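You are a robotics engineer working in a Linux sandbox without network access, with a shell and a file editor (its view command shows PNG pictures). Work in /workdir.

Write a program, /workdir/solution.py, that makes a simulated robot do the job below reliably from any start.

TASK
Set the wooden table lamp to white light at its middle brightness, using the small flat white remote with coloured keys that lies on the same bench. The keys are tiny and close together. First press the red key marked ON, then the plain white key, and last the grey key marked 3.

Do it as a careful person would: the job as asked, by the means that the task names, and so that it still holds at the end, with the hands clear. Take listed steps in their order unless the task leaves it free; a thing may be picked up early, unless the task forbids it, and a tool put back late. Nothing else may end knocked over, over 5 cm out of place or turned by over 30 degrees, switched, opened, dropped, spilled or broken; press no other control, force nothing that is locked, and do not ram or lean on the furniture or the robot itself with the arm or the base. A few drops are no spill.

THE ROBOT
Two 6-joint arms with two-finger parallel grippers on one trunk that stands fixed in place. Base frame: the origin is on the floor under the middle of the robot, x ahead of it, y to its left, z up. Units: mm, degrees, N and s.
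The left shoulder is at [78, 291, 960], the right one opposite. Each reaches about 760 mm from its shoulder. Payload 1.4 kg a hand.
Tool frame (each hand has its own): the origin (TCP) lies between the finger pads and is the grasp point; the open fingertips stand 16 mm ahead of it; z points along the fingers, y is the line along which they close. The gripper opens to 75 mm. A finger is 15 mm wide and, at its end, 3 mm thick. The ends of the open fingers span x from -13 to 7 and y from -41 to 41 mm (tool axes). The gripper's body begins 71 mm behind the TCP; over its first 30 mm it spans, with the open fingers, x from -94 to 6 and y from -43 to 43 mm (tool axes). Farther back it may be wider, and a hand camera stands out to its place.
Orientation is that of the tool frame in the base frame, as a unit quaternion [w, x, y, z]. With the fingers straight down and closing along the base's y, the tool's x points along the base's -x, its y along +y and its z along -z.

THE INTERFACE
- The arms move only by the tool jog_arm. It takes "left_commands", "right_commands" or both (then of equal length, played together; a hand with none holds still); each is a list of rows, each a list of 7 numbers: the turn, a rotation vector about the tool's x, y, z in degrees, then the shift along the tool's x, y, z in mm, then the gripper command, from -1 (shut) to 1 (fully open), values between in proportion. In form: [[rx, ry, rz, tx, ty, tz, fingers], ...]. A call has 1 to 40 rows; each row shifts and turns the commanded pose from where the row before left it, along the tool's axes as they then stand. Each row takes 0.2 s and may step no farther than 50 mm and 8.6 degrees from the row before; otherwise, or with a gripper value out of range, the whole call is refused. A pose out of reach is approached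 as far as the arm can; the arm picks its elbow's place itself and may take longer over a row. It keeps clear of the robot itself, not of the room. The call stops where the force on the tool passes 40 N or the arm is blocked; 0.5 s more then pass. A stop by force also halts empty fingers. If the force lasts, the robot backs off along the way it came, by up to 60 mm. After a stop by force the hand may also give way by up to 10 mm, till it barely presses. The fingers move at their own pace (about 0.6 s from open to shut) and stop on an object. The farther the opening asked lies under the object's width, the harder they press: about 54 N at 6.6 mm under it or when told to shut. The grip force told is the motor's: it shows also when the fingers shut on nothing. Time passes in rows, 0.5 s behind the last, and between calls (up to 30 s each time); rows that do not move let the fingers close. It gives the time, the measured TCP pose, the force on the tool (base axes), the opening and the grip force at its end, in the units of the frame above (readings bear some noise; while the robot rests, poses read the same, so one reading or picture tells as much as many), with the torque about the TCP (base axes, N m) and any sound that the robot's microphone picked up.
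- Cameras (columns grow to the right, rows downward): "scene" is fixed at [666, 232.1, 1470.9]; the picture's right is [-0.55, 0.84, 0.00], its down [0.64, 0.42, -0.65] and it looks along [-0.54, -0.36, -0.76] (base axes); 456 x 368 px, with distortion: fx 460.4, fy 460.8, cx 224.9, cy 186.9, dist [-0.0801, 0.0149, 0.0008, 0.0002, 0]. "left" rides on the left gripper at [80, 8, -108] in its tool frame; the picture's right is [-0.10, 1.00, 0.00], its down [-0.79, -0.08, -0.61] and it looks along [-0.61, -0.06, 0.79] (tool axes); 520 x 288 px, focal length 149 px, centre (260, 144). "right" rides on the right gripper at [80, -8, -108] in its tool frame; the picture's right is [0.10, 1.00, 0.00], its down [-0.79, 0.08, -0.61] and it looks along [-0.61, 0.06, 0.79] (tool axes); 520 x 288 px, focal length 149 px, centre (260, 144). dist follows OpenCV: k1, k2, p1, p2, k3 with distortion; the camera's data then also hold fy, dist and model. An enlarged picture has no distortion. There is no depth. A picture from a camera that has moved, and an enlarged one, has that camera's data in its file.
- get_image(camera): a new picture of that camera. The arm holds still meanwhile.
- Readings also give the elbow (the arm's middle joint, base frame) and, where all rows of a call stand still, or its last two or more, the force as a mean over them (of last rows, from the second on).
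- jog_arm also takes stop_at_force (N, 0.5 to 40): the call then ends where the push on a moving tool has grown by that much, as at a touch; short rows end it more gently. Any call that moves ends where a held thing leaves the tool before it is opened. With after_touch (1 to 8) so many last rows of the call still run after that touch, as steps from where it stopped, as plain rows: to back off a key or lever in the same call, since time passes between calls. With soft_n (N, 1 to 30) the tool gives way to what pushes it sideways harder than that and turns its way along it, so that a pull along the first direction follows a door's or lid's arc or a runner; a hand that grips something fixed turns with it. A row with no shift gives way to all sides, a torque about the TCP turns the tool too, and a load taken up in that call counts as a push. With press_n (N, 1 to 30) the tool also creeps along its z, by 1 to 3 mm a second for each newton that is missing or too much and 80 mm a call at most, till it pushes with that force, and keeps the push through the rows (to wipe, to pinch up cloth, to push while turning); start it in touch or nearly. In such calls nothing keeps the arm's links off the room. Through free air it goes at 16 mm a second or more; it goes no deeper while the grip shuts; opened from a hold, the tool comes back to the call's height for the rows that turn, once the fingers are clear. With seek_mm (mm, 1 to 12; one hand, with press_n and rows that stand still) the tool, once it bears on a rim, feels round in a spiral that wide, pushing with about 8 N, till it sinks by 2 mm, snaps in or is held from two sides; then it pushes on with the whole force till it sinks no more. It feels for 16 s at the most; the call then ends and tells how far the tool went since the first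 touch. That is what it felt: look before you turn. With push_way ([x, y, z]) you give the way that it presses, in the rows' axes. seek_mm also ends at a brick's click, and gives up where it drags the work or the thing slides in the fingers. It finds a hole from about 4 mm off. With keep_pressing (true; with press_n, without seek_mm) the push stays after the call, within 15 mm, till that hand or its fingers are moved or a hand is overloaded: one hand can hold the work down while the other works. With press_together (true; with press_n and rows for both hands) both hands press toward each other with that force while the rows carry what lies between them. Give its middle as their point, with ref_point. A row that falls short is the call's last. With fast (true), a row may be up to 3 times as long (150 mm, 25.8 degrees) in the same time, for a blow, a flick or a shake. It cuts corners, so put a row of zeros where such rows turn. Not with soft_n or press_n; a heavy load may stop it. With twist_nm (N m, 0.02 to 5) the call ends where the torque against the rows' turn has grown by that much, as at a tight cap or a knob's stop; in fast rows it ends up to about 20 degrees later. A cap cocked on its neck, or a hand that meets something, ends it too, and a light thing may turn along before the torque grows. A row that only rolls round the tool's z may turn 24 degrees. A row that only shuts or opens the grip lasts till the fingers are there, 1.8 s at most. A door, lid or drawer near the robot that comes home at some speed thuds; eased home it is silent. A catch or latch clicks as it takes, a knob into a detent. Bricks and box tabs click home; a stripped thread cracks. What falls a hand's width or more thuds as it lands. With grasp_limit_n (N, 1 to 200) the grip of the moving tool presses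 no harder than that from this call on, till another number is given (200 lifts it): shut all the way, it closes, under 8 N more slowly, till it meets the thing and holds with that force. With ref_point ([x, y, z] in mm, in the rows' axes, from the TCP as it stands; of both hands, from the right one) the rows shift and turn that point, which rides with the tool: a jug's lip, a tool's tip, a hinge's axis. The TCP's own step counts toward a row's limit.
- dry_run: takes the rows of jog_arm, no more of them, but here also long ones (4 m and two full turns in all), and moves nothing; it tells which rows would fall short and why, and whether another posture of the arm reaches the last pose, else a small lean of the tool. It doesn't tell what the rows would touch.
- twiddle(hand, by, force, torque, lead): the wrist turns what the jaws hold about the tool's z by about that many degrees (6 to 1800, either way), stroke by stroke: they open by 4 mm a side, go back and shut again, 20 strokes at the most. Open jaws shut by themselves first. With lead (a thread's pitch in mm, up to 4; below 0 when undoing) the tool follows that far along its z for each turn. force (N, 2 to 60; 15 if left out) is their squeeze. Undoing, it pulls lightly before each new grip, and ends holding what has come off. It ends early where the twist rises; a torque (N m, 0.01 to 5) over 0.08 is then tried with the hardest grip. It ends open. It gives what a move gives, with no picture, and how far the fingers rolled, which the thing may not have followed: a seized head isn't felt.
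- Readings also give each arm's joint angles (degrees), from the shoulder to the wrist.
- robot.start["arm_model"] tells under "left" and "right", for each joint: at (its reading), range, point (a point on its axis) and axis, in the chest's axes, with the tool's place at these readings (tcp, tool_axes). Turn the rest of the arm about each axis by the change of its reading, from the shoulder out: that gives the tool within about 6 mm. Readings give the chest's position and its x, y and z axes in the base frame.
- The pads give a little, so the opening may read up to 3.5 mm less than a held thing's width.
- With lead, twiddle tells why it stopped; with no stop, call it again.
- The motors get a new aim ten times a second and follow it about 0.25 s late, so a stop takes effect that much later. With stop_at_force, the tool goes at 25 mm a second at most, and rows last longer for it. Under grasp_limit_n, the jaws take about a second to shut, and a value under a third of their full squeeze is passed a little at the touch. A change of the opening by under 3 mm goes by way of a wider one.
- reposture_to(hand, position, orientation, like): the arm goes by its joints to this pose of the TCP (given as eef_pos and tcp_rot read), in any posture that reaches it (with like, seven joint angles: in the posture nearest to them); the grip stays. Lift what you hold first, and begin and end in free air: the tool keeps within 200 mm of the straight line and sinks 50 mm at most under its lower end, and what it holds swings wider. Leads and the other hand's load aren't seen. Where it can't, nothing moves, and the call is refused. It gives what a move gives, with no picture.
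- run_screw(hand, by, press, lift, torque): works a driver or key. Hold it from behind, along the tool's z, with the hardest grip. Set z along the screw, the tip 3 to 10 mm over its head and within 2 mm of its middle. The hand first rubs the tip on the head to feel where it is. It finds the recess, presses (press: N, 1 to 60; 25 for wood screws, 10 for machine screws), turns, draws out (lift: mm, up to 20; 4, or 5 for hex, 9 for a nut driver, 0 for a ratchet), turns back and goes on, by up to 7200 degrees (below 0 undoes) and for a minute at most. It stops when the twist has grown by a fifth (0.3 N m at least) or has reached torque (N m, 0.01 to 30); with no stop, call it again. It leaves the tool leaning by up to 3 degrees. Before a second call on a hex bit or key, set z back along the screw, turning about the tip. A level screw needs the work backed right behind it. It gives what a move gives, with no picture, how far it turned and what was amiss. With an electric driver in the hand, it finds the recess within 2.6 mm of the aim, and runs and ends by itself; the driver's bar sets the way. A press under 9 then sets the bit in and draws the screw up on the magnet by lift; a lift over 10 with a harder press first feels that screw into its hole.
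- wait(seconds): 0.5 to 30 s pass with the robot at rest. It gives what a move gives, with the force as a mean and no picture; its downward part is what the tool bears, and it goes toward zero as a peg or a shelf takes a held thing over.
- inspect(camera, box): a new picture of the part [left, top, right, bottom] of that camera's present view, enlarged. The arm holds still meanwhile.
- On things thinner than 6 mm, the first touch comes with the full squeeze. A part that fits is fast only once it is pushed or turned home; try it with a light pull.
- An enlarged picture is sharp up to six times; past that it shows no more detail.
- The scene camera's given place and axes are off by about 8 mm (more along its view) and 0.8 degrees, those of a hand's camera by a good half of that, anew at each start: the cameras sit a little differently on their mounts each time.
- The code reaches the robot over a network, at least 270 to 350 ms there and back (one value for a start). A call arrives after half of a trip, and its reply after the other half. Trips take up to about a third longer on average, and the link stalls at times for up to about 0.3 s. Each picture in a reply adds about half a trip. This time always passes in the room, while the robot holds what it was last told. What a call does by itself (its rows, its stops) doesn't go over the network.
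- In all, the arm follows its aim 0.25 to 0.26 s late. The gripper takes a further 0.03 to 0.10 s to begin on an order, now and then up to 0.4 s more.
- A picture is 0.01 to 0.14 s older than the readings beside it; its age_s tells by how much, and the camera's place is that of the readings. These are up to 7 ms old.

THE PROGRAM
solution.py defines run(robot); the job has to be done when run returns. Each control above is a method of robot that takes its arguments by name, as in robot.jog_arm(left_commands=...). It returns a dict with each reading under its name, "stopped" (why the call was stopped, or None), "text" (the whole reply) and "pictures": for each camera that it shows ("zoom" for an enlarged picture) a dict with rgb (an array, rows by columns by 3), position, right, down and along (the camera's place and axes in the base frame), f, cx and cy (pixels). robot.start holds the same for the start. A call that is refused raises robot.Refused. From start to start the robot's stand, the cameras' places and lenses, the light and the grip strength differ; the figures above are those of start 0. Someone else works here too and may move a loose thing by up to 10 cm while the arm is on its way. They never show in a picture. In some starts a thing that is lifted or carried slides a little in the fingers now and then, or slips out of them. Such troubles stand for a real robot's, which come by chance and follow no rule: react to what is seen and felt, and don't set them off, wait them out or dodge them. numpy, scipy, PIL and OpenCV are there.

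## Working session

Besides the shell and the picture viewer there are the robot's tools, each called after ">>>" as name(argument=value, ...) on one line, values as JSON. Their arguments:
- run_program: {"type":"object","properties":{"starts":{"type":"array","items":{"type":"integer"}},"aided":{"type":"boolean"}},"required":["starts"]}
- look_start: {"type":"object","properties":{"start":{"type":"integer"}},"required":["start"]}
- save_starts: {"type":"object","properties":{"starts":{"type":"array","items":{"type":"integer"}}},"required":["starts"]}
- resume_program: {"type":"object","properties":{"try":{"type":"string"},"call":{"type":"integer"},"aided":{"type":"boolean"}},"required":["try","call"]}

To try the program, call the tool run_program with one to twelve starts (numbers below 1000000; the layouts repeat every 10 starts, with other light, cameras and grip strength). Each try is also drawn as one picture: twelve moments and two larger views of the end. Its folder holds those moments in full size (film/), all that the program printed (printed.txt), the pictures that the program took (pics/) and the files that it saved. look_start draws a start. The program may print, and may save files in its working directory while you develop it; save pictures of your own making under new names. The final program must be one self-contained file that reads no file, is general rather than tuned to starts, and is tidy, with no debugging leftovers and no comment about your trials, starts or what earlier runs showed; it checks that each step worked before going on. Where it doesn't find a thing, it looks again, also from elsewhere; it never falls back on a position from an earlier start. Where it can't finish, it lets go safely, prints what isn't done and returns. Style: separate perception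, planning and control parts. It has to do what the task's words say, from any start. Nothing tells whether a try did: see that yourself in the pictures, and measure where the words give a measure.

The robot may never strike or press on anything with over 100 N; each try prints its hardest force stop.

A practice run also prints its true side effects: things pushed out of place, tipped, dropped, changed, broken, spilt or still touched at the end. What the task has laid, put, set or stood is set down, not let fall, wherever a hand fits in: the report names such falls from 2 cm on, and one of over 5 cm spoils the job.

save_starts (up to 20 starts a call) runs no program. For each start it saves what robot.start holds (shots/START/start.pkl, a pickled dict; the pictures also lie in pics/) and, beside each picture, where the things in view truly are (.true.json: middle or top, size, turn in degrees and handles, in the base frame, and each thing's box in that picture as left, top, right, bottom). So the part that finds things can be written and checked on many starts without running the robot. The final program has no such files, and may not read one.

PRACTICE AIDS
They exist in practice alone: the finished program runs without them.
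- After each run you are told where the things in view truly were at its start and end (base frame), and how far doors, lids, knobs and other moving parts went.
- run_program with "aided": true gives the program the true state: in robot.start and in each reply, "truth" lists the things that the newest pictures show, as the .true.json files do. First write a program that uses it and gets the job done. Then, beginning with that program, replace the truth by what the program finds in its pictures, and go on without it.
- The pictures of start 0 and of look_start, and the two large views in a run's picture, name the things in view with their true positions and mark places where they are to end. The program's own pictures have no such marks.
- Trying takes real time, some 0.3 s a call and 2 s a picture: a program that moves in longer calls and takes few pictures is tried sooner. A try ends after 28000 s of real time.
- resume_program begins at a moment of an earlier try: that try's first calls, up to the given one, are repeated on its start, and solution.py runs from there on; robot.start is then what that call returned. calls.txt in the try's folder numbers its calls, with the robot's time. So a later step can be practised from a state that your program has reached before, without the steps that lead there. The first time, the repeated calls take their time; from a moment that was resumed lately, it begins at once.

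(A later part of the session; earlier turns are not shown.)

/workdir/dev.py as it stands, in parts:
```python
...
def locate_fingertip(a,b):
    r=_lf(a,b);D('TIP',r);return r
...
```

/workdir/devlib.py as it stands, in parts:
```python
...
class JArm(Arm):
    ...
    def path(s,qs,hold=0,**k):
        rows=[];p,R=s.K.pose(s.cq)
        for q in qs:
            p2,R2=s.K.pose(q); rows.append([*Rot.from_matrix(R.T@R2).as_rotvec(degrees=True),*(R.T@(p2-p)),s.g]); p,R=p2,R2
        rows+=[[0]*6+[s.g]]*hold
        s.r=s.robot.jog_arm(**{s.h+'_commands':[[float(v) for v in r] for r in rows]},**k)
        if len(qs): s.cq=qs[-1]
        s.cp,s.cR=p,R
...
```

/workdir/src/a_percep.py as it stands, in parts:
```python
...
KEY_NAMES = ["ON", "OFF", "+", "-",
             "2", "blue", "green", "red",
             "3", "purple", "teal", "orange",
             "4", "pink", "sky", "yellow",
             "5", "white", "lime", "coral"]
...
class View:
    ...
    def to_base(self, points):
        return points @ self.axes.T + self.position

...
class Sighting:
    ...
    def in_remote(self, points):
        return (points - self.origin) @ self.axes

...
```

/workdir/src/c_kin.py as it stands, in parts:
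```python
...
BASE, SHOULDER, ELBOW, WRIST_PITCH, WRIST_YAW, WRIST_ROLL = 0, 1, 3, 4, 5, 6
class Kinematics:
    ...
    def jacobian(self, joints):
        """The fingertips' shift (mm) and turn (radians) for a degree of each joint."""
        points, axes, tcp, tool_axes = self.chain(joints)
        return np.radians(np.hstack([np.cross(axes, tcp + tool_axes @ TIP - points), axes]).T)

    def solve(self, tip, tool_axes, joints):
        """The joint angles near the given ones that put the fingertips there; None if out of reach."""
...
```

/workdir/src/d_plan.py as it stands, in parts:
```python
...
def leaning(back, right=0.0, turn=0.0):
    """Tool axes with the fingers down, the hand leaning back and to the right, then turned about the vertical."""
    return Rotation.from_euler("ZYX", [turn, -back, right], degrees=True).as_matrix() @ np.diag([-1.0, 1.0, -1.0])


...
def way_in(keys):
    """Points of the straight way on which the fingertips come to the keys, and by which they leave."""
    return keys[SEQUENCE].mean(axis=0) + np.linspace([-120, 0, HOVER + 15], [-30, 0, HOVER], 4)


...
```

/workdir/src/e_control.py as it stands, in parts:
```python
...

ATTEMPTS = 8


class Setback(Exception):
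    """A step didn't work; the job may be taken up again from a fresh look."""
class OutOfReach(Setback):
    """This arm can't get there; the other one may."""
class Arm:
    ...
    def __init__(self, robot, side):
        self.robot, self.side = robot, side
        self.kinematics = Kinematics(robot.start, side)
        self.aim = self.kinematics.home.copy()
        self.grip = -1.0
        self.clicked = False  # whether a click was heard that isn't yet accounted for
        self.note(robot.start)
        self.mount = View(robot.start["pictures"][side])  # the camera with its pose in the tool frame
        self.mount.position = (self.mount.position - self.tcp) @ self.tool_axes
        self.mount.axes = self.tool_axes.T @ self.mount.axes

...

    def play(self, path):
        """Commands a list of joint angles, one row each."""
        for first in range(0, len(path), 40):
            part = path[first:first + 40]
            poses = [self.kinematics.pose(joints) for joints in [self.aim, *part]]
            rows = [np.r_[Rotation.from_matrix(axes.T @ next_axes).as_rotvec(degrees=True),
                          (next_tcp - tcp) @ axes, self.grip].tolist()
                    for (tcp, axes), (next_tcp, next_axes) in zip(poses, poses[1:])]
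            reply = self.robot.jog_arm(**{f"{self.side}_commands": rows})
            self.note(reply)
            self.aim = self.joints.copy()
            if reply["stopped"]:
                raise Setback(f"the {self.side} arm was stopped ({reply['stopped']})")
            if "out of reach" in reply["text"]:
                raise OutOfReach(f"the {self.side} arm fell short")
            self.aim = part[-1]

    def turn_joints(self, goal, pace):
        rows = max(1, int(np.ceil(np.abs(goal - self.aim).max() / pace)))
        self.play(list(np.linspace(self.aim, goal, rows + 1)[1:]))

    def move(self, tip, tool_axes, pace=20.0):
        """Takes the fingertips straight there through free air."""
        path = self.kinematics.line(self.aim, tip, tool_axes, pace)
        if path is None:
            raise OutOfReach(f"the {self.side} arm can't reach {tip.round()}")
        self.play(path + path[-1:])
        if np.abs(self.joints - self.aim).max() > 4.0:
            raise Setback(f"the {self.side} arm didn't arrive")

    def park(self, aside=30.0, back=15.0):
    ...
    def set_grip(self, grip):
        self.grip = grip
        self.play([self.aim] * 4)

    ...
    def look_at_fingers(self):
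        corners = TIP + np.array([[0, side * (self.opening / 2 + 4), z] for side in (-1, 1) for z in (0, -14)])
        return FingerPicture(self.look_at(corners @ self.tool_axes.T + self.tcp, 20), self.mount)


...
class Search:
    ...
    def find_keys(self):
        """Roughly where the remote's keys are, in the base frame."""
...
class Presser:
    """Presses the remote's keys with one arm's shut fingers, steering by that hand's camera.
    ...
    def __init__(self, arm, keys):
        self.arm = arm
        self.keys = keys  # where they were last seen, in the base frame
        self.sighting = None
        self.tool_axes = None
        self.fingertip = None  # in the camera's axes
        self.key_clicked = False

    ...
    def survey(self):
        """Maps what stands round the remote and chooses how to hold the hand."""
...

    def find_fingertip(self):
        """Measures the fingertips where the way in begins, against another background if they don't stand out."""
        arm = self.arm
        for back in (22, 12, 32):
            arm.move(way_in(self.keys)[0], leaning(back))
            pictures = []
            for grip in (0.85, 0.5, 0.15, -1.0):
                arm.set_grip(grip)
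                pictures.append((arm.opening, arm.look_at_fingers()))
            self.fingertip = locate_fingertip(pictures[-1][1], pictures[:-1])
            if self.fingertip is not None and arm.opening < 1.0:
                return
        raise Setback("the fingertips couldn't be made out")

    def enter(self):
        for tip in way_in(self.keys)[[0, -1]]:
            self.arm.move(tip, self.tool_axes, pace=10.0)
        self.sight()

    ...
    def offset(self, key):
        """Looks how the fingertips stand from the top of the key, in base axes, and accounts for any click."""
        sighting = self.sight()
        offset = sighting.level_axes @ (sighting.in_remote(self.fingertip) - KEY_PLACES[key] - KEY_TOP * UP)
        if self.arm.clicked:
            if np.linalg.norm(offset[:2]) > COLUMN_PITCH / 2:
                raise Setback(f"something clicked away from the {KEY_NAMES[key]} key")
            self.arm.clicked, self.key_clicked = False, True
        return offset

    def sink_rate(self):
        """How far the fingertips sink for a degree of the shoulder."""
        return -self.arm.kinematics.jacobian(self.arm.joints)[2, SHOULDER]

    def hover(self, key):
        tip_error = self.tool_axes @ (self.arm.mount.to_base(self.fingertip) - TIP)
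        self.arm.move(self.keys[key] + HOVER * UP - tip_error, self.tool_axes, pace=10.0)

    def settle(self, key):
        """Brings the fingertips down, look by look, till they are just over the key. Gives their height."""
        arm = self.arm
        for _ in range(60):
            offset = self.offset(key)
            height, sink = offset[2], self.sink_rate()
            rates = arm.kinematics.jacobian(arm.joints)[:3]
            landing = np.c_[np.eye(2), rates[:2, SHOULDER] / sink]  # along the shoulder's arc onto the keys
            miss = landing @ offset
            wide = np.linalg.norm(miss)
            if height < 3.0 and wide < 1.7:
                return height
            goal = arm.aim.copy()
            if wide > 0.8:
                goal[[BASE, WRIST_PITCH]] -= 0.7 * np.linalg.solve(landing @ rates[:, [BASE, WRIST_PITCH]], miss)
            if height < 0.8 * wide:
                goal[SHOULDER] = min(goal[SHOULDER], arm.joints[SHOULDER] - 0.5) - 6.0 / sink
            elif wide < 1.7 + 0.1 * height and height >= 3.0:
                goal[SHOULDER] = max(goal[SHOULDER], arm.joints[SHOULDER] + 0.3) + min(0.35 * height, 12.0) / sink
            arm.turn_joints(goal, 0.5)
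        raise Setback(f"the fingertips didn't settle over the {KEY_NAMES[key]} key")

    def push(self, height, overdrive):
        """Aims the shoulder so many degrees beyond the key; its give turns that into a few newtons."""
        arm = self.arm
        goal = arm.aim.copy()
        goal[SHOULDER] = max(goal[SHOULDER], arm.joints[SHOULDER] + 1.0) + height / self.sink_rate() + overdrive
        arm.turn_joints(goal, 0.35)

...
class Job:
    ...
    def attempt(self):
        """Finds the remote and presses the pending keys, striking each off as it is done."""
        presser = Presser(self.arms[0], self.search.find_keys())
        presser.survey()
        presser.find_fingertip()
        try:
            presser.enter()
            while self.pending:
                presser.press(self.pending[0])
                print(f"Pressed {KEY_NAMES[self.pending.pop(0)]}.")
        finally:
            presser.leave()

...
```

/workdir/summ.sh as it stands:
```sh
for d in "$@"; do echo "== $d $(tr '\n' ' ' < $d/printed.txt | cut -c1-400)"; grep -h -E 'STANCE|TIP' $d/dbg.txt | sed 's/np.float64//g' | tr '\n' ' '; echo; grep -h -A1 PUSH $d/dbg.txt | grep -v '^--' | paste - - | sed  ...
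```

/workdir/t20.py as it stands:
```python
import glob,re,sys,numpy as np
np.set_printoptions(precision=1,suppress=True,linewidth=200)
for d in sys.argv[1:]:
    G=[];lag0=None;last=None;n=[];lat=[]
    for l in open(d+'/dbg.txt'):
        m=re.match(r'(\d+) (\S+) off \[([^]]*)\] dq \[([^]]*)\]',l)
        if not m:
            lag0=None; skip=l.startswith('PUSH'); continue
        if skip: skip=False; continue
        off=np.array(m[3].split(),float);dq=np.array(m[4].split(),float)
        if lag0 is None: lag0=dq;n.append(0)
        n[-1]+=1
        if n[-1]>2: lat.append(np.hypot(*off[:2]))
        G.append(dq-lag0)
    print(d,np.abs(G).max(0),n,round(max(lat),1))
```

```bash
cd /workdir && python3 - <<'E'
p='src/e_control.py';s=open(p).read()
old=s[s.index('    def settle(self, key):'):s.index('    def push(self')]
new='''    def settle(self, key):
        """Brings the fingertips straight down, look by look, till they are just over the key. Gives their height."""
        arm = self.arm
        free_lag = arm.lag()
        for _ in range(60):
            offset = self.offset(key)
            if np.abs(arm.lag() - free_lag).max() > 3.0:
                raise Setback("the hand met something on its way down")
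            height, sink = offset[2], self.sink_rate()
            rates = arm.kinematics.jacobian(arm.joints)[:3]
            along_arc = np.c_[np.eye(2), rates[:2, SHOULDER] / sink]
            miss = along_arc @ [*offset[:2], min(height, LONGEST_DROP)]
            wide = np.linalg.norm(miss)
            if height < 3.0 and wide < 1.7:
                return height
            goal = arm.aim.copy()
            if wide > 0.8:
                goal[[BASE, WRIST_PITCH]] -= 0.7 * np.linalg.solve(along_arc @ rates[:, [BASE, WRIST_PITCH]], miss)
            if height < 0.8 * wide:
                goal[SHOULDER] = min(goal[SHOULDER], arm.joints[SHOULDER] - 0.5) - 6.0 / sink
            elif wide < 1.7 + 0.1 * height and height >= 3.0:
                drop = min(0.35 * height, LONGEST_DROP)
                goal[SHOULDER] = max(goal[SHOULDER], arm.joints[SHOULDER] + 0.3) + drop / sink
            arm.turn_joints(goal, 0.5)
        raise Setback(f"the fingertips didn't settle over the {KEY_NAMES[key]} key")

'''
s=s.replace(old,new)
s=s.replace('ATTEMPTS = 8\n','ATTEMPTS = 8\nLONGEST_DROP = 12.0  # of the fingertips between two looks\n')
s=s.replace('''    def play(self, path):''','''    def lag(self):
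        """How far the joints stand from their aim."""
        return self.aim - self.joints

    def play(self, path):''')
s=s.replace('if np.abs(self.joints - self.aim).max() > 4.0:','if np.abs(self.lag()).max() > 4.0:')
old=s[s.index('    def find_fingertip(self):'):s.index('    def enter(self):')]
new='''    def find_fingertip(self):
        """Measures the fingertips short of the remote, against another background if they don't stand out."""
        arm = self.arm
        for back, shorter in ((22, 0), (12, 40), (32, 0), (12, 0), (12, 80)):
            arm.move(way_in(self.keys)[0] - [shorter, 0, 0], leaning(back))
            pictures = []
            for grip in (0.85, 0.5, 0.15, -1.0):
                arm.set_grip(grip)
                pictures.append((arm.opening, arm.look_at_fingers()))
            fingertip = locate_fingertip(pictures[-1][1], pictures[:-1])
            if fingertip is not None and arm.opening < 1.0:
                return fingertip
        raise Setback("the fingertips couldn't be made out")

'''
s=s.replace(old,new)
s=s.replace("        self.fingertip = None  # in the camera's axes\n","")
s=s.replace("        self.grip = -1.0\n","        self.grip = -1.0\n        self.fingertip = None  # in the camera's axes, once measured\n")
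s=s.replace('sighting.in_remote(self.fingertip)','sighting.in_remote(self.arm.fingertip)').replace('mount.to_base(self.fingertip)','mount.to_base(self.arm.fingertip)')
s=s.replace('''        presser = Presser(self.arms[0], self.search.find_keys())
        presser.survey()
        presser.find_fingertip()
''','''        arm = self.arms[0]
        presser = Presser(arm, self.search.find_keys())
        presser.survey()
        if arm.fingertip is None:
            arm.fingertip = presser.find_fingertip()
''')
open(p,'w').write(s)
E
grep -n "fingertip" src/e_control.py | grep -v '"""'; python3 - <<'E'
import pickle,numpy as np
np.set_printoptions(precision=1,suppress=True,linewidth=200)
log=pickle.load(open('/workdir/runs/011_start12/log.pkl','rb'))
for i in (129,131,132):
    n,k,r=log[i];print(i,n,r['text'][:900]);print()
E
```

```text
8:LONGEST_DROP = 12.0  # of the fingertips between two looks
27:        self.fingertip = None  # in the camera's axes, once measured
168:    def find_fingertip(self):
177:            fingertip = locate_fingertip(pictures[-1][1], pictures[:-1])
178:            if fingertip is not None and arm.opening < 1.0:
179:                return fingertip
180:        raise Setback("the fingertips couldn't be made out")
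194:        offset = sighting.level_axes @ (sighting.in_remote(self.arm.fingertip) - KEY_PLACES[key] - KEY_TOP * UP)
206:        tip_error = self.tool_axes @ (self.arm.mount.to_base(self.arm.fingertip) - TIP)
233:        raise Setback(f"the fingertips didn't settle over the {KEY_NAMES[key]} key")
277:        if arm.fingertip is None:
278:            arm.fingertip = presser.find_fingertip()
129 jog_arm t: 194.8
left_eef_pos: [253.1, 319.3, 1036.8]
left_tcp_rot: [0.131, -0.001, 0.991, 0.002]
left_force: [0.4, -0.7, -0.5]
left_wrist_torque: [-0.01, -0.04, 0.0]
left_width: 0.0
left_grasp_force: 42.7
left_joint angles: [-5.6, -19.4, 0.0, 106.8, 77.6, 88.8, -5.3]
left_elbow: [-7.0, 292.9, 1209.1]
right_eef_pos: [485.9, -53.7, 884.5]
right_tcp_rot: [0.296, 0.428, 0.835, 0.18]
right_force: [4.2, 7.6, 4.5]
right_wrist_torque: [-0.07, -0.2, -0.03]
right_width: 0.0
right_grasp_force: 39.4
right_joint angles: [30.9, 23.7, 0.0, 107.8, 11.2, 107.0, 79.4]
right_elbow: [168.1, -235.0, 1202.2]
right joints allow a turn about the tool's z of: [30.0, -200.0]
chest position: [0.1, 0.0, 960.0]
chest axes: [[1.0, 0.0, 0.0], [0.0, 1.0, -0.0002], [0.0, 0.0002, 1.0]]

131 jog_arm t: 197.4
left_eef_pos: [253.1, 319.3, 1036.7]
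left_tcp_rot: [0.131, -0.001, 0.991, 0.002]
left_force: [-0.3, -0.2, 0.3]
left_wrist_torque: [-0.02, 0.01, 0.03]
left_width: 0.0
left_grasp_force: 43.1
left_joint angles: [-5.6, -19.4, 0.0, 106.8, 77.6, 88.8, -5.3]
left_elbow: [-7.0, 292.9, 1209.1]
right_eef_pos: [489.9, -47.2, 890.5]
right_tcp_rot: [0.293, 0.431, 0.83, 0.2]
right_force: [0.4, -0.1, 0.8]
right_wrist_torque: [0.16, -0.04, 0.03]
right_width: 0.0
right_grasp_force: 39.4
right_joint angles: [30.8, 23.6, 0.0, 107.4, 10.0, 105.6, 80.1]
right_elbow: [168.3, -236.0, 1201.9]
right joints allow a turn about the tool's z of: [30.0, -200.0]
chest position: [0.1, -0.1, 960.0]
chest axes: [[1.0, 0.0, 0.0], [0.0, 1.0, 0.0], [0.0, 0.0, 1.0]]
stops so far: 1
stopped in row 3 (right hand): the arm was blocked (hand on something outside); the commanded pose is now the measured one

132 jog_arm t: 200.2
left_eef_pos: [253.1, 319.3, 1036.7]
left_tcp_rot: [0.131, -0.001, 0.991, 0.002]
left_force: [0.0, 0.0, 0.2]
left_wrist_torque: [0.03, 0.02, 0.02]
left_width: 0.0
left_grasp_force: 42.9
left_joint angles: [-5.6, -19.4, 0.0, 106.8, 77.6, 88.8, -5.3]
left_elbow: [-7.0, 292.9, 1209.1]
right_eef_pos: [330.8, -80.1, 899.7]
right_tcp_rot: [0.305, 0.415, 0.844, 0.151]
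right_force: [1.5, 1.4, 0.0]
right_wrist_torque: [0.02, -0.01, 0.05]
right_width: 0.0
right_grasp_force: 39.2
right_joint angles: [44.9, -4.6, 0.0, 135.5, 18.5, 116.7, 89.8]
right_elbow: [59.0, -301.1, 1223.0]
right joints allow a turn about the tool's z of: [20.0, -220.0]
chest position: [0.1, -0.1, 960.0]
chest axes: [[1.0, 0.0, 0.0], [0.0, 1.0, 0.0], [0.0, 0.0, 1.0]]
stops so far: 1
```

```bash
cd /workdir && python3 - <<'E'
p='src/e_control.py';s=open(p).read()
old=s[s.index("            self.aim = self.joints.copy()\n            if reply"):s.index("    def turn_joints")]
new='''            self.aim = part[-1]
            if reply["stopped"] or "out of reach" in reply["text"]:
                self.aim, self.aim_is_rough = self.joints.copy(), True
                if reply["stopped"]:
                    raise Setback(f"the {self.side} arm was stopped ({reply['stopped']})")
                raise OutOfReach(f"the {self.side} arm fell short")

'''
s=s.replace(old,new)
s=s.replace("        self.aim = self.kinematics.home.copy()\n","        self.aim = self.kinematics.home.copy()\n        self.aim_is_rough = False  # as it is after a stop, till the arm hangs free again\n")
s=s.replace('''        self.play(path + path[-1:])
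''','''        self.play(path + path[-1:])
        if self.aim_is_rough:
            self.aim, self.aim_is_rough = self.joints.copy(), False
''')
open(p,'w').write(s)
E
echo "{10:('enter',[(-8,-45),(-30,-40)],'teal',0),11:('ON',[(0,-15),(95,0)],'purple',0),12:('enter',[(-25,-10),(0,-80)],'teal',0),13:('3',[(0,-15),(85,0)],'purple',1),14:('enter',[(-40,0),(0,80)],'teal',0),15:('white',[(0,40)],'teal',0)}" > scen.txt
cat src/[a-e]_*.py dev.py drag.py > solution.py; python3 -c "import ast;ast.parse(open('solution.py').read())"; for i in 10 11 12 13 14 15; do python3 -c "
import json,glob
d=json.load(open(glob.glob('shots/$i/**/*scene*.true.json',recursive=True)[0]))
print($i,[t['centre'] for t in (d if isinstance(d,list) else d['things']) if t['name']=='lamp remote'])"; done
```

```text
10 [[410.0, 20.0, 823.0]]
11 [[460.0, 70.0, 823.0]]
12 [[460.0, 20.0, 823.0]]
13 [[410.0, 20.0, 823.0]]
14 []
15 [[460.0, 20.0, 823.0]]
```

>>> run_program(starts=[10,11,12,14,15], aided=true)

```text
start 10: the program ran to its end; ended at 239 s after 175 calls; force stops 0; side effects: remote was pushed out of place; remote teal was pressed out of turn; picture: runs/012_start10/film.png
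truly, at the start (base frame, mm): lamp remote on key middle [446.0, 1.0, 828.0], slid to -0.0 (shut 0.0, open 1.0); lamp remote white key middle [387.0, 14.0, 828.0], slid to -0.0 (shut 0.0, open 1.0); lamp remote level three key middle [416.0, 1.0, 828.0], slid to -0.0 (shut 0.0, open 1.0); table number one stand middle [476.0, 106.0, 931.0], turned 81.0 degrees; lamp remote coral key middle [387.0, 40.0, 828.0], slid to -0.0 (shut 0.0, open 1.0); lamp remote yellow key middle [402.0, 40.0, 828.0], slid to -0.0 (shut 0.0, open 1.0); lamp remote lime key middle [387.0, 27.0, 828.0], slid to -0.0 (shut 0.0, open 1.0); table number two stand middle [495.0, 213.0, 933.0], turned 85.0 degrees; lamp remote sky key middle [402.0, 27.0, 828.0], slid to -0.0 (shut 0.0, open 1.0); lamp remote orange key middle [416.0, 40.0, 828.0], slid to -0.0 (shut 0.0, open 1.0); table lamp middle [515.0, -127.0, 1123.0], turned 91.0 degrees; lamp remote pink key middle [402.0, 14.0, 828.0], slid to -0.0 (shut 0.0, open 1.0); lamp remote teal key middle [416.0, 27.0, 828.0], slid to -0.0 (shut 0.0, open 1.0); lamp remote level five key middle [387.0, 1.0, 828.0], slid to -0.0 (shut 0.0, open 1.0); lamp remote red key middle [431.0, 40.0, 828.0], slid to -0.0 (shut 0.0, open 1.0); lamp remote middle [410.0, 20.0, 823.0], turned -90.0 degrees
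truly, at the end (base frame, mm): lamp remote on key middle [429.0, -58.0, 828.0], slid to -0.0 (shut 0.0, open 1.0); lamp remote white key middle [369.0, -57.0, 828.0], slid to -0.0 (shut 0.0, open 1.0); lamp remote level three key middle [400.0, -64.0, 828.0], slid to -0.0 (shut 0.0, open 1.0); table number three stand middle [500.0, 301.0, 933.0], turned 87.0 degrees; table number four stand middle [500.0, 392.0, 931.0], turned 85.0 degrees; table number two stand middle [495.0, 213.0, 933.0], turned 85.0 degrees; oak beam offcut middle [511.0, 254.0, 856.0], turned 90.0 degrees; table lamp middle [515.0, -127.0, 1123.0], turned 91.0 degrees; table number one stand middle [476.0, 106.0, 931.0], turned 81.0 degrees; lamp remote level five key middle [371.0, -70.0, 828.0], slid to -0.0 (shut 0.0, open 1.0); lamp remote level four key middle [386.0, -67.0, 828.0], slid to -0.0 (shut 0.0, open 1.0); lamp remote pink key middle [383.0, -54.0, 828.0], slid to -0.0 (shut 0.0, open 1.0); lamp remote lime key middle [366.0, -44.0, 828.0], slid to -0.0 (shut 0.0, open 1.0); lamp remote purple key middle [398.0, -51.0, 828.0], slid to -0.0 (shut 0.0, open 1.0); lamp remote level two key middle [415.0, -61.0, 828.0], slid to -0.0 (shut 0.0, open 1.0); lamp remote sky key middle [381.0, -41.0, 828.0], slid to -0.0 (shut 0.0, open 1.0)
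truly, parts that move: lamp remote on key slides from 0 (shut) to 1 (open) mm: -0 at the start, -0 to 1.2 on the way, -0 at the end; lamp remote white key slides from 0 (shut) to 1 (open) mm: -0 at the start, -0 to 1.2 on the way, -0 at the end; lamp remote level three key slides from 0 (shut) to 1 (open) mm: -0 at the start, -0 to 1.2 on the way, -0 at the end; lamp remote coral key slides from 0 (shut) to 1 (open) mm: -0 at the start, -0 to -0 on the way, -0 at the end; lamp remote yellow key slides from 0 (shut) to 1 (open) mm: -0 at the start, -0 to -0 on the way, -0 at the end; lamp remote lime key slides from 0 (shut) to 1 (open) mm: -0 at the start, -0 to -0 on the way, -0 at the end; lamp remote sky key slides from 0 (shut) to 1 (open) mm: -0 at the start, -0 to -0 on the way, -0 at the end; lamp remote orange key slides from 0 (shut) to 1 (open) mm: -0 at the start, -0 to -0 on the way, -0 at the end
Setback: the remote has moved.
Pressed ON.
Pressed white.
Pressed 3.

start 11: the program crashed; ended at 85 s after 57 calls; force stops 0; side effects: remote purple was pressed out of turn; picture: runs/012_start11/film.png
truly, at the start (base frame, mm): lamp remote on key middle [496.0, 50.0, 828.0], slid to -0.0 (shut 0.0, open 1.0); lamp remote white key middle [437.0, 63.0, 828.0], slid to -0.0 (shut 0.0, open 1.0); lamp remote level three key middle [466.0, 50.0, 828.0], slid to -0.0 (shut 0.0, open 1.0); lamp remote coral key middle [437.0, 89.0, 828.0], slid to -0.0 (shut 0.0, open 1.0); lamp remote lime key middle [437.0, 76.0, 828.0], slid to -0.0 (shut 0.0, open 1.0); lamp remote yellow key middle [452.0, 89.0, 828.0], slid to -0.0 (shut 0.0, open 1.0); table number one stand middle [526.0, 156.0, 931.0], turned 81.0 degrees; lamp remote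 sky key middle [452.0, 76.0, 828.0], slid to -0.0 (shut 0.0, open 1.0); lamp remote level five key middle [437.0, 50.0, 828.0], slid to -0.0 (shut 0.0, open 1.0); lamp remote pink key middle [452.0, 63.0, 828.0], slid to -0.0 (shut 0.0, open 1.0); lamp remote orange key middle [466.0, 89.0, 828.0], slid to -0.0 (shut 0.0, open 1.0); lamp remote teal key middle [466.0, 76.0, 828.0], slid to -0.0 (shut 0.0, open 1.0); lamp remote level four key middle [452.0, 50.0, 828.0], slid to -0.0 (shut 0.0, open 1.0); lamp remote middle [460.0, 70.0, 823.0], turned -90.0 degrees; lamp remote purple key middle [466.0, 63.0, 828.0], slid to -0.0 (shut 0.0, open 1.0); lamp remote red key middle [481.0, 89.0, 828.0], slid to -0.0 (shut 0.0, open 1.0)
truly, at the end (base frame, mm): lamp remote on key middle [498.0, 50.0, 828.0], slid to -0.0 (shut 0.0, open 1.0); lamp remote white key middle [439.0, 62.0, 828.0], slid to -0.0 (shut 0.0, open 1.0); lamp remote level three key middle [468.0, 50.0, 828.0], slid to -0.0 (shut 0.0, open 1.0); lamp remote level five key middle [439.0, 49.0, 828.0], slid to -0.0 (shut 0.0, open 1.0); lamp remote lime key middle [438.0, 75.0, 828.0], slid to -0.0 (shut 0.0, open 1.0); lamp remote coral key middle [438.0, 88.0, 828.0], slid to -0.0 (shut 0.0, open 1.0); lamp remote level four key middle [454.0, 50.0, 828.0], slid to -0.0 (shut 0.0, open 1.0); lamp remote pink key middle [453.0, 63.0, 828.0], slid to -0.0 (shut 0.0, open 1.0); lamp remote sky key middle [453.0, 76.0, 828.0], slid to -0.0 (shut 0.0, open 1.0); lamp remote yellow key middle [453.0, 89.0, 828.0], slid to -0.0 (shut 0.0, open 1.0); lamp remote middle [462.0, 69.0, 823.0], turned -89.0 degrees; lamp remote purple key middle [468.0, 63.0, 828.0], slid to -0.0 (shut 0.0, open 1.0);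 lamp remote teal key middle [468.0, 76.0, 828.0], slid to -0.0 (shut 0.0, open 1.0); lamp remote orange key middle [468.0, 89.0, 828.0], slid to -0.0 (shut 0.0, open 1.0); lamp remote level two key middle [483.0, 50.0, 828.0], slid to -0.0 (shut 0.0, open 1.0); lamp remote blue key middle [483.0, 63.0, 828.0], slid to -0.0 (shut 0.0, open 1.0)
truly, parts that move: lamp remote on key slides from 0 (shut) to 1 (open) mm: -0 at the start, -0 to -0 on the way, -0 at the end; lamp remote white key slides from 0 (shut) to 1 (open) mm: -0 at the start, -0 to -0 on the way, -0 at the end; lamp remote level three key slides from 0 (shut) to 1 (open) mm: -0 at the start, -0 to -0 on the way, -0 at the end; lamp remote coral key slides from 0 (shut) to 1 (open) mm: -0 at the start, -0 to -0 on the way, -0 at the end; lamp remote lime key slides from 0 (shut) to 1 (open) mm: -0 at the start, -0 to -0 on the way, -0 at the end; lamp remote yellow key slides from 0 (shut) to 1 (open) mm: -0 at the start, -0 to -0 on the way, -0 at the end; lamp remote sky key slides from 0 (shut) to 1 (open) mm: -0 at the start, -0 to -0 on the way, -0 at the end; lamp remote level five key slides from 0 (shut) to 1 (open) mm: -0 at the start, -0 to -0 on the way, -0 at the end
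Traceback (most recent call last):
  File "solution.py", line 928, in run
    _run2(robot)
    ~~~~~^^^^^^^
  File "solution.py", line 902, in run
    try: _run(robot)
         ~~~~^^^^^^^
  File "solution.py", line 873, in run
    Job(robot).do()
    ~~~~~~~~~~~~~^^
  File "solution.py", line 859, in do
    self.attempt()
    ~~~~~~~~~~~~^^
  File "solution.py", line 836, in attempt
    presser.press(self.pending[0])
    ~~~~~~~~~~~~~^^^^^^^^^^^^^^^^^
  File "solution.py", line 809, in press
    self.push(self.settle(key), overdrive)
              ~~~~~~~~~~~^^^^^
  File "solution.py", line 924, in settle
    if when==KEY_NAMES[key] and not done: drag(P)
                                          ~~~~^^^
  File "solution.py", line 917, in drag
    for sh in shifts: a.play(a.kinematics.line(a.aim,a.kinematics.tip(a.aim)+np.r_[sh,0],a.kinematics.pose(a.aim)[1],3.0))
                      ~~~~~~^^^^^^^^^^^^^^^^^^^^^^^^^^^^^^^^^^^^^^^^^^^^^^^^^^^^^^^^^^^^^^^^^^^^^^^^^^^^^^^^^^^^^^^^^^^^^^
  File "solution.py", line 600, in play
    for first in range(0, len(path), 40):
                          ~~~^^^^^^
TypeError: object of type 'NoneType' has no len()

start 12: the program ran to its end; ended at 241 s after 170 calls; force stops 0; side effects: remote was pushed out of place; remote teal was pressed out of turn; picture: runs/012_start12/film.png
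truly, at the start (base frame, mm): lamp remote on key middle [496.0, 1.0, 828.0], slid to -0.0 (shut 0.0, open 1.0); lamp remote white key middle [437.0, 14.0, 828.0], slid to -0.0 (shut 0.0, open 1.0); lamp remote level three key middle [466.0, 1.0, 828.0], slid to -0.0 (shut 0.0, open 1.0); lamp remote coral key middle [437.0, 40.0, 828.0], slid to -0.0 (shut 0.0, open 1.0); table number one stand middle [526.0, 106.0, 931.0], turned 81.0 degrees; lamp remote lime key middle [437.0, 27.0, 828.0], slid to -0.0 (shut 0.0, open 1.0); lamp remote yellow key middle [452.0, 40.0, 828.0], slid to -0.0 (shut 0.0, open 1.0); lamp remote sky key middle [452.0, 27.0, 828.0], slid to -0.0 (shut 0.0, open 1.0); lamp remote level five key middle [437.0, 1.0, 828.0], slid to -0.0 (shut 0.0, open 1.0); lamp remote orange key middle [466.0, 40.0, 828.0], slid to -0.0 (shut 0.0, open 1.0); lamp remote pink key middle [452.0, 14.0, 828.0], slid to -0.0 (shut 0.0, open 1.0); lamp remote level four key middle [452.0, 1.0, 828.0], slid to -0.0 (shut 0.0, open 1.0); lamp remote teal key middle [466.0, 27.0, 828.0], slid to -0.0 (shut 0.0, open 1.0); lamp remote middle [460.0, 20.0, 823.0], turned -90.0 degrees; lamp remote red key middle [481.0, 40.0, 828.0], slid to -0.0 (shut 0.0, open 1.0); lamp remote purple key middle [466.0, 14.0, 828.0], slid to -0.0 (shut 0.0, open 1.0)
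truly, at the end (base frame, mm): lamp remote on key middle [499.0, -40.0, 828.0], slid to -0.0 (shut 0.0, open 1.0); lamp remote white key middle [446.0, -68.0, 828.0], slid to -0.0 (shut 0.0, open 1.0); lamp remote level three key middle [477.0, -59.0, 828.0], slid to -0.0 (shut 0.0, open 1.0); table number three stand middle [550.0, 301.0, 933.0], turned 87.0 degrees; table number four stand middle [550.0, 392.0, 931.0], turned 85.0 degrees; table number two stand middle [545.0, 214.0, 933.0], turned 85.0 degrees; oak beam offcut middle [561.0, 254.0, 856.0], turned 90.0 degrees; table number one stand middle [526.0, 106.0, 931.0], turned 81.0 degrees; table lamp middle [565.0, -127.0, 1123.0], turned 91.0 degrees; lamp remote level five key middle [454.0, -78.0, 828.0], slid to -0.0 (shut 0.0, open 1.0); lamp remote lime key middle [437.0, -58.0, 828.0], slid to -0.0 (shut 0.0, open 1.0); lamp remote coral key middle [429.0, -48.0, 828.0], slid to -0.0 (shut 0.0, open 1.0); lamp remote level four key middle [465.0, -68.0, 828.0], slid to -0.0 (shut 0.0, open 1.0); lamp remote pink key middle [457.0, -59.0, 828.0], slid to -0.0 (shut 0.0, open 1.0); lamp remote sky key middle [449.0, -49.0, 828.0], slid to -0.0 (shut 0.0, open 1.0); lamp remote yellow key middle [440.0, -39.0, 828.0], slid to -0.0 (shut 0.0, open 1.0)
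truly, parts that move: lamp remote on key slides from 0 (shut) to 1 (open) mm: -0 at the start, -0 to 1.2 on the way, -0 at the end; lamp remote white key slides from 0 (shut) to 1 (open) mm: -0 at the start, -0 to 1.2 on the way, -0 at the end; lamp remote level three key slides from 0 (shut) to 1 (open) mm: -0 at the start, -0 to 1.2 on the way, -0 at the end; lamp remote coral key slides from 0 (shut) to 1 (open) mm: -0 at the start, -0 to -0 on the way, -0 at the end; lamp remote lime key slides from 0 (shut) to 1 (open) mm: -0 at the start, -0 to -0 on the way, -0 at the end; lamp remote yellow key slides from 0 (shut) to 1 (open) mm: -0 at the start, -0 to -0 on the way, -0 at the end; lamp remote sky key slides from 0 (shut) to 1 (open) mm: -0 at the start, -0 to -0 on the way, -0 at the end; lamp remote level five key slides from 0 (shut) to 1 (open) mm: -0 at the start, -0 to -0 on the way, -0 at the end
Setback: the remote has moved.
Pressed ON.
Pressed white.
Pressed 3.

start 14: the program ran to its end; ended at 175 s after 134 calls; force stops 0; side effects: remote teal was pressed out of turn; picture: runs/012_start14/film.png
truly, at the start (base frame, mm): lamp remote on key middle [496.0, 50.0, 828.0], slid to -0.0 (shut 0.0, open 1.0); lamp remote white key middle [437.0, 63.0, 828.0], slid to -0.0 (shut 0.0, open 1.0); lamp remote level three key middle [466.0, 50.0, 828.0], slid to -0.0 (shut 0.0, open 1.0); table number one stand middle [526.0, 156.0, 931.0], turned 81.0 degrees; table number two stand middle [545.0, 263.0, 933.0], turned 85.0 degrees; lamp remote coral key middle [437.0, 89.0, 828.0], slid to -0.0 (shut 0.0, open 1.0); lamp remote yellow key middle [452.0, 89.0, 828.0], slid to -0.0 (shut 0.0, open 1.0); lamp remote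 lime key middle [437.0, 76.0, 828.0], slid to -0.0 (shut 0.0, open 1.0); table lamp middle [565.0, -78.0, 1123.0], turned 91.0 degrees; lamp remote sky key middle [452.0, 76.0, 828.0], slid to -0.0 (shut 0.0, open 1.0); lamp remote orange key middle [466.0, 89.0, 828.0], slid to -0.0 (shut 0.0, open 1.0); lamp remote teal key middle [466.0, 76.0, 828.0], slid to -0.0 (shut 0.0, open 1.0); lamp remote level five key middle [437.0, 50.0, 828.0], slid to -0.0 (shut 0.0, open 1.0); lamp remote pink key middle [452.0, 63.0, 828.0], slid to -0.0 (shut 0.0, open 1.0); lamp remote red key middle [481.0, 89.0, 828.0], slid to -0.0 (shut 0.0, open 1.0); table number three stand middle [550.0, 351.0, 933.0], turned 87.0 degrees
truly, at the end (base frame, mm): lamp remote on key middle [479.0, 69.0, 828.0], slid to -0.0 (shut 0.0, open 1.0); lamp remote white key middle [420.0, 84.0, 828.0], slid to -0.0 (shut 0.0, open 1.0); lamp remote level three key middle [449.0, 70.0, 828.0], slid to -0.0 (shut 0.0, open 1.0); table number three stand middle [550.0, 351.0, 933.0], turned 87.0 degrees; table number two stand middle [545.0, 264.0, 933.0], turned 85.0 degrees; table number one stand middle [526.0, 163.0, 931.0], turned 79.0 degrees; table number four stand middle [550.0, 442.0, 931.0], turned 85.0 degrees; lamp remote coral key middle [421.0, 110.0, 828.0], slid to -0.0 (shut 0.0, open 1.0); oak beam offcut middle [561.0, 304.0, 856.0], turned 90.0 degrees; lamp remote yellow key middle [436.0, 110.0, 828.0], slid to -0.0 (shut 0.0, open 1.0); lamp remote lime key middle [420.0, 97.0, 828.0], slid to -0.0 (shut 0.0, open 1.0); lamp remote sky key middle [435.0, 97.0, 828.0], slid to -0.0 (shut 0.0, open 1.0); lamp remote orange key middle [450.0, 109.0, 828.0], slid to -0.0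 (shut 0.0, open 1.0); lamp remote teal key middle [450.0, 96.0, 828.0], slid to -0.0 (shut 0.0, open 1.0); lamp remote pink key middle [435.0, 84.0, 828.0], slid to -0.0 (shut 0.0, open 1.0); lamp remote red key middle [465.0, 108.0, 828.0], slid to -0.0 (shut 0.0, open 1.0)
truly, parts that move: lamp remote on key slides from 0 (shut) to 1 (open) mm: -0 at the start, -0 to 1.2 on the way, -0 at the end; lamp remote white key slides from 0 (shut) to 1 (open) mm: -0 at the start, -0 to 1.2 on the way, -0 at the end; lamp remote level three key slides from 0 (shut) to 1 (open) mm: -0 at the start, -0 to 1.2 on the way, -0 at the end; lamp remote coral key slides from 0 (shut) to 1 (open) mm: -0 at the start, -0 to -0 on the way, -0 at the end; lamp remote yellow key slides from 0 (shut) to 1 (open) mm: -0 at the start, -0 to -0 on the way, -0 at the end; lamp remote lime key slides from 0 (shut) to 1 (open) mm: -0 at the start, -0 to -0 on the way, -0 at the end; lamp remote sky key slides from 0 (shut) to 1 (open) mm: -0 at the start, -0 to -0 on the way, -0 at the end; lamp remote orange key slides from 0 (shut) to 1 (open) mm: -0 at the start, -0 to -0 on the way, -0 at the end
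Pressed ON.
Pressed white.
Pressed 3.

start 15: the program ran to its end; ended at 163 s after 132 calls; force stops 0; side effects: remote teal was pressed out of turn; picture: runs/012_start15/film.png
truly, at the start (base frame, mm): lamp remote on key middle [496.0, 0.0, 828.0], slid to -0.0 (shut 0.0, open 1.0); lamp remote white key middle [437.0, 13.0, 828.0], slid to -0.0 (shut 0.0, open 1.0); lamp remote level three key middle [466.0, 0.0, 828.0], slid to -0.0 (shut 0.0, open 1.0); table number one stand middle [526.0, 106.0, 931.0], turned 81.0 degrees; lamp remote level five key middle [437.0, 0.0, 828.0], slid to -0.0 (shut 0.0, open 1.0); lamp remote coral key middle [437.0, 39.0, 828.0], slid to -0.0 (shut 0.0, open 1.0); lamp remote lime key middle [437.0, 26.0, 828.0], slid to -0.0 (shut 0.0, open 1.0); lamp remote level four key middle [452.0, 0.0, 828.0], slid to -0.0 (shut 0.0, open 1.0); lamp remote yellow key middle [452.0, 39.0, 828.0], slid to -0.0 (shut 0.0, open 1.0); lamp remote pink key middle [452.0, 13.0, 828.0], slid to -0.0 (shut 0.0, open 1.0); lamp remote sky key middle [452.0, 26.0, 828.0], slid to -0.0 (shut 0.0, open 1.0); lamp remote orange key middle [466.0, 39.0, 828.0], slid to -0.0 (shut 0.0, open 1.0); table lamp middle [565.0, -128.0, 1123.0], turned 91.0 degrees; lamp remote purple key middle [466.0, 13.0, 828.0], slid to -0.0 (shut 0.0, open 1.0); lamp remote teal key middle [466.0, 26.0, 828.0], slid to -0.0 (shut 0.0, open 1.0); lamp remote middle [460.0, 20.0, 823.0], turned -90.0 degrees
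truly, at the end (base frame, mm): lamp remote on key middle [504.0, 17.0, 828.0], slid to -0.0 (shut 0.0, open 1.0); lamp remote white key middle [445.0, 31.0, 828.0], slid to -0.0 (shut 0.0, open 1.0); lamp remote level three key middle [474.0, 18.0, 828.0], slid to -0.0 (shut 0.0, open 1.0); table number three stand middle [550.0, 301.0, 933.0], turned 87.0 degrees; table number four stand middle [550.0, 391.0, 931.0], turned 85.0 degrees; table number two stand middle [545.0, 213.0, 933.0], turned 85.0 degrees; oak beam offcut middle [561.0, 254.0, 856.0], turned 90.0 degrees; table number one stand middle [527.0, 113.0, 931.0], turned 81.0 degrees; table lamp middle [565.0, -128.0, 1123.0], turned 91.0 degrees; lamp remote coral key middle [445.0, 57.0, 828.0], slid to -0.0 (shut 0.0, open 1.0); lamp remote yellow key middle [460.0, 57.0, 828.0], slid to -0.0 (shut 0.0, open 1.0); lamp remote lime key middle [445.0, 44.0, 828.0], slid to -0.0 (shut 0.0, open 1.0); lamp remote orange key middle [474.0, 57.0, 828.0], slid to -0.0 (shut 0.0, open 1.0); table number nine stand middle [471.0, 608.0, 857.0], turned 83.0 degrees; lamp remote sky key middle [460.0, 44.0, 828.0], slid to -0.0 (shut 0.0, open 1.0); lamp remote red key middle [489.0, 57.0, 828.0], slid to -0.0 (shut 0.0, open 1.0)
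truly, parts that move: lamp remote on key slides from 0 (shut) to 1 (open) mm: -0 at the start, -0 to 1.2 on the way, -0 at the end; lamp remote white key slides from 0 (shut) to 1 (open) mm: -0 at the start, -0 to 1.2 on the way, -0 at the end; lamp remote level three key slides from 0 (shut) to 1 (open) mm: -0 at the start, -0 to 1.2 on the way, -0 at the end; lamp remote level five key slides from 0 (shut) to 1 (open) mm: -0 at the start, -0 to -0 on the way, -0 at the end; lamp remote coral key slides from 0 (shut) to 1 (open) mm: -0 at the start, -0 to -0 on the way, -0 at the end; lamp remote lime key slides from 0 (shut) to 1 (open) mm: -0 at the start, -0 to -0 on the way, -0 at the end; lamp remote level four key slides from 0 (shut) to 1 (open) mm: -0 at the start, -0 to -0 on the way, -0 at the end; lamp remote yellow key slides from 0 (shut) to 1 (open) mm: -0 at the start, -0 to -0 on the way, -0 at the end
Pressed ON.
Pressed white.
Pressed 3.
```

```bash
cd /workdir && python3 - <<'E'
import pickle,numpy as np,re
for st in (14,15):
    d=f'runs/012_start{st}';log=pickle.load(open(d+'/log.pkl','rb'));last=None
    for i,(n,k,r) in enumerate(log):
        for t in r.get('truth',[]):
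            if t['name']=='table number one stand' and t['centre']!=last: last=t['centre'];print(st,i,n,last)
    L=open(d+'/dbg.txt').read().split('\n')
    j=L.index('DRAGGED');print(L[j-1][:40],'| DRAGGED |',L[j+1][:40])
    print([ (i,[t['centre'] for t in r.get('truth',[]) if t['name']=='table number one stand']) for i,(n,k,r) in enumerate(log) if any(t['name']=='table number one stand' for t in r.get('truth',[]))][-8:])
E
bash summ.sh runs/012_*; python3 t20.py runs/012_*; cat t9.py
```

```text
14 0 start [526.0, 156.0, 931.0]
14 133 jog_arm [526.0, 163.0, 931.0]
57 teal off [ 0.4  0.4 -0.8] dq [ 0.3 -2 | DRAGGED | 66 ON off [-0.2  5.8 54.1] dq [ 0.4 -0.8
[(1, [[526.0, 156.0, 931.0]]), (2, [[526.0, 156.0, 931.0]]), (3, [[526.0, 156.0, 931.0]]), (10, [[526.0, 156.0, 931.0]]), (11, [[526.0, 156.0, 931.0]]), (12, [[526.0, 156.0, 931.0]]), (133, [[526.0, 163.0, 931.0]]), (134, [[526.0, 163.0, 931.0]])]
15 0 start [526.0, 106.0, 931.0]
15 131 jog_arm [527.0, 113.0, 931.0]
77 teal off [ 1.5  0.1 -0.7] dq [ 0.1 -2 | DRAGGED | 81 white off [-10.  -10.1  45. ] dq [ 0.
[(10, [[526.0, 106.0, 931.0]]), (11, [[526.0, 106.0, 931.0]]), (12, [[526.0, 106.0, 931.0]]), (16, [[526.0, 106.0, 931.0]]), (17, [[526.0, 106.0, 931.0]]), (18, [[526.0, 106.0, 931.0]]), (131, [[527.0, 113.0, 931.0]]), (132, [[527.0, 113.0, 931.0]])]
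== runs/012_start10 Setback: the remote has moved. Pressed ON. Pressed white. Pressed 3. 
STANCE 3678 [417.2  20.8 835.3] ((25, 12, -15), (1.0), (1.0)) 0.4 TIP [  1.9 -15.1 137.5] STANCE 4823 [391.9 -44.8 833.9] ((25, -32, 60), (1.0), (1.0)) 0.8 
PUSH 1.7 2.5	61 teal off [ 0.1 0.8 -0.7] dq [ 0. -2.6 -1.2 1.2 0.2 -0. ] 14 0.07 [ 2.2 -0. -3.3] 1 {'teal key': 1.2}
PUSH 2.6 2.0	121 ON off [ 0.9 1.1 -0.7] dq [ 0. -2.2 -1. 0.1 1. -0.6] 14 0.04 [ 2.5 -0.2 8.3] 3 {'on key': 1.2}
PUSH 2.7 2.0	148 white off [ 0.5 -0.6 0.1] dq [ 0.2 -1.9 -1.1 0.5 1.7 -0.4] 11 0.1 [ 2.9 -0.5 8. ] 4 {'white key': 1.2}
PUSH 2.0 2.0	171 3 off [ 0.2 0.2 -0.5] dq [ 0.6 -2.2 -1. 1. 1.1 -0. ] 9 0.06 [ 2.5 -0.4 8. ] 5 {'level three key': 1.2}
STANCE 3754 [475.1  53.8 822.8] ((25, 12, 0), (0.98), (0.98)) 0.5 TIP [ -1.9 -10.6 147.1] 
PUSH 1.8 2.5	54 purple off [-0.2 0.7 -0.4] dq [ 0.1 -2.5 -1.5 0.7 0. -0.1] 14 0.1 [-1.6 1.4 0.8] 1 {'purple key': 1.2}
== runs/012_start12 Setback: the remote has moved. Pressed ON. Pressed white. Pressed 3. 
STANCE 4251 [469.2  23.9 823.8] ((25, 12, -15), (1.0), (1.0)) 0.5 TIP [  0.5 -16.6 149.5] STANCE 4360 [448.9 -51.3 824.1] ((30, 36, -60), (0.74), (0.74)) 0.7 
PUSH 1.7 2.5	55 teal off [ 0.7 -0.4 -0.5] dq [ 0.3 -2.7 -0.9 0.9 0. 0.2] 14 0.1 [ 2.4 1.2 -0.9] 1 {'teal key': 1.2}
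PUSH 2.9 2.0	116 ON off [ 1. -0.2 -0.4] dq [ 0.4 -2.1 -0.3 -1.2 0.2 0.2] 7 0.02 [ 2.7 0.7 36.9] 4 {'on key': 1.2}
PUSH 0.9 2.0	143 white off [ 1.3 0.7 -0.4] dq [ 0.3 -1.5 -0.8 -1.5 0.5 0.5] 7 0.02 [ 2.7 0.9 38.1] 5 {'white key': 1.2}
PUSH 2.0 2.0	166 3 off [ 0.9 -0.1 -0.4] dq [ 0.6 -1.7 -0.7 -2. 0.2 0.5] 11 0.02 [ 2.7 0.7 40.1] 6 {'level three key': 1.
== runs/012_start14 Pressed ON. Pressed white. Pressed 3. 
STANCE 3559 [464.1  86.4 842.2] ((30, 12, 0), (1.0), (1.0)) 0.4 TIP [  1.3 -16.9 141.6] 
PUSH 3.0 2.5	57 teal off [ 0.4 0.4 -0.8] dq [ 0.3 -2.7 -0.9 0.4 0.1 0.3] 14 0.08 [ 4. -1.8 -0.6] 1 {'teal key': 1.2}
PUSH 2.8 2.0	86 ON off [ 0.5 -0.1 -1.1] dq [ 0.2 -2.5 -0.1 -0.1 -0.1 0.3] 18 0.06 [ 3.7 -1.5 -2.3] 2 {'on key': 1.2}
PUSH 2.9 2.0	107 white off [-0.5 0.4 -0.3] dq [ 0.1 -2.3 -0.6 0. -0.1 -0.1] 9 0.05 [ 4.1 -1.5 -2.4] 3 {'white key': 1.2}
PUSH 0.4 2.0	130 3 off [ 0.1 -1.1 -0.9] dq [ 0.2 -2.5 -0.1 -0.2 0.1 0.2] 14 0.06 [ 4. -1.3 -2. ] 4 {'level three key': 1
== runs/012_start15 Pressed ON. Pressed white. Pressed 3. 
STANCE 3792 [467.2  15.6 823.7] ((25, 12, -15), (1.0), (1.0)) 0.4 TIP [ -2.6 -18.8 144.8] 
PUSH 2.5 2.0	55 ON off [ 0.1 -0.5 -0.9] dq [ 0.2 -2.5 -0.1 0.1 0.2 0.1] 17 0.05 [ 2.1 1.6 -2.2] 1 {'on key': 1.2}
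PUSH 1.8 2.5	77 teal off [ 1.5 0.1 -0.7] dq [ 0.1 -2.6 -0.7 0.7 0.2 0. ] 14 0.1 [ 2.1 1.3 -2.1] 2 {'teal key': 1.2}
PUSH 1.4 2.0	105 white off [-0.2 0.8 -0.3] dq [ 0.1 -2.5 -0.2 0.1 0.2 0.1] 8 0.06 [ 2.4 1.6 -2.5] 3 {'white key': 1.2}
PUSH 2.3 2.0	128 3 off [ 2.1 1. -0.9] dq [ 0.2 -2.4 -0.6 0.4 -0. 0.1] 16 0.06 [ 2.2 1.6 -2.4] 4 {'level three key': 1.2}
runs/012_start10 [0.4 1.7 0.8 1.3 0.5 0.7] [13, 11, 12, 10] 4.6
runs/012_start11 [0.2 2.  1.1 0.8 0.4 0.1] [9] 2.2
runs/012_start12 [0.5 1.1 0.9 1.  0.5 0.3] [10, 11, 12, 10] 3.7
runs/012_start14 [0.3 1.8 0.8 1.2 0.5 0.3] [11, 10, 9, 10] 3.5
runs/012_start15 [0.4 1.7 1.6 1.7 0.2 0.3] [10, 9, 12, 10] 3.9
import sys,time,pickle
for f in 'a_percep b_finger b_stereo c_kin d_plan'.split(): exec(open(f'src/{f}.py').read())
D=pickle.load(open('mine/clouds.pkl','rb'))
for st,shift in [(0,0),(6,0),(2,0),(5,0),(1,0),(7,0),(1,[100,0,0]),(1,[50,-20,0]),(0,[80,-20,0]),(0,[0,-50,0]),(1,[70,-55,0]),(0,[-10,-100,0]),(0,[-20,-80,0])]:
    P,ax,o,start=D[st];cells,counts=np.unique(np.round(P[P[:,2]>15]/5),axis=0,return_counts=True);T=cKDTree(5*cells[counts>=3]@ax.T+o);keys=(KEY_PLACES+shift)@ax.T+o
    for side in ('right','left'):
        K=Kinematics(start,side);t=time.time();s=choose_stance(K,keys,T)
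        print(st,shift,T.n,side,s and (s.lean,round(float(s.hand_room),2),round(float(s.slack(K,T)),2)),round(time.time()-t,1))
```

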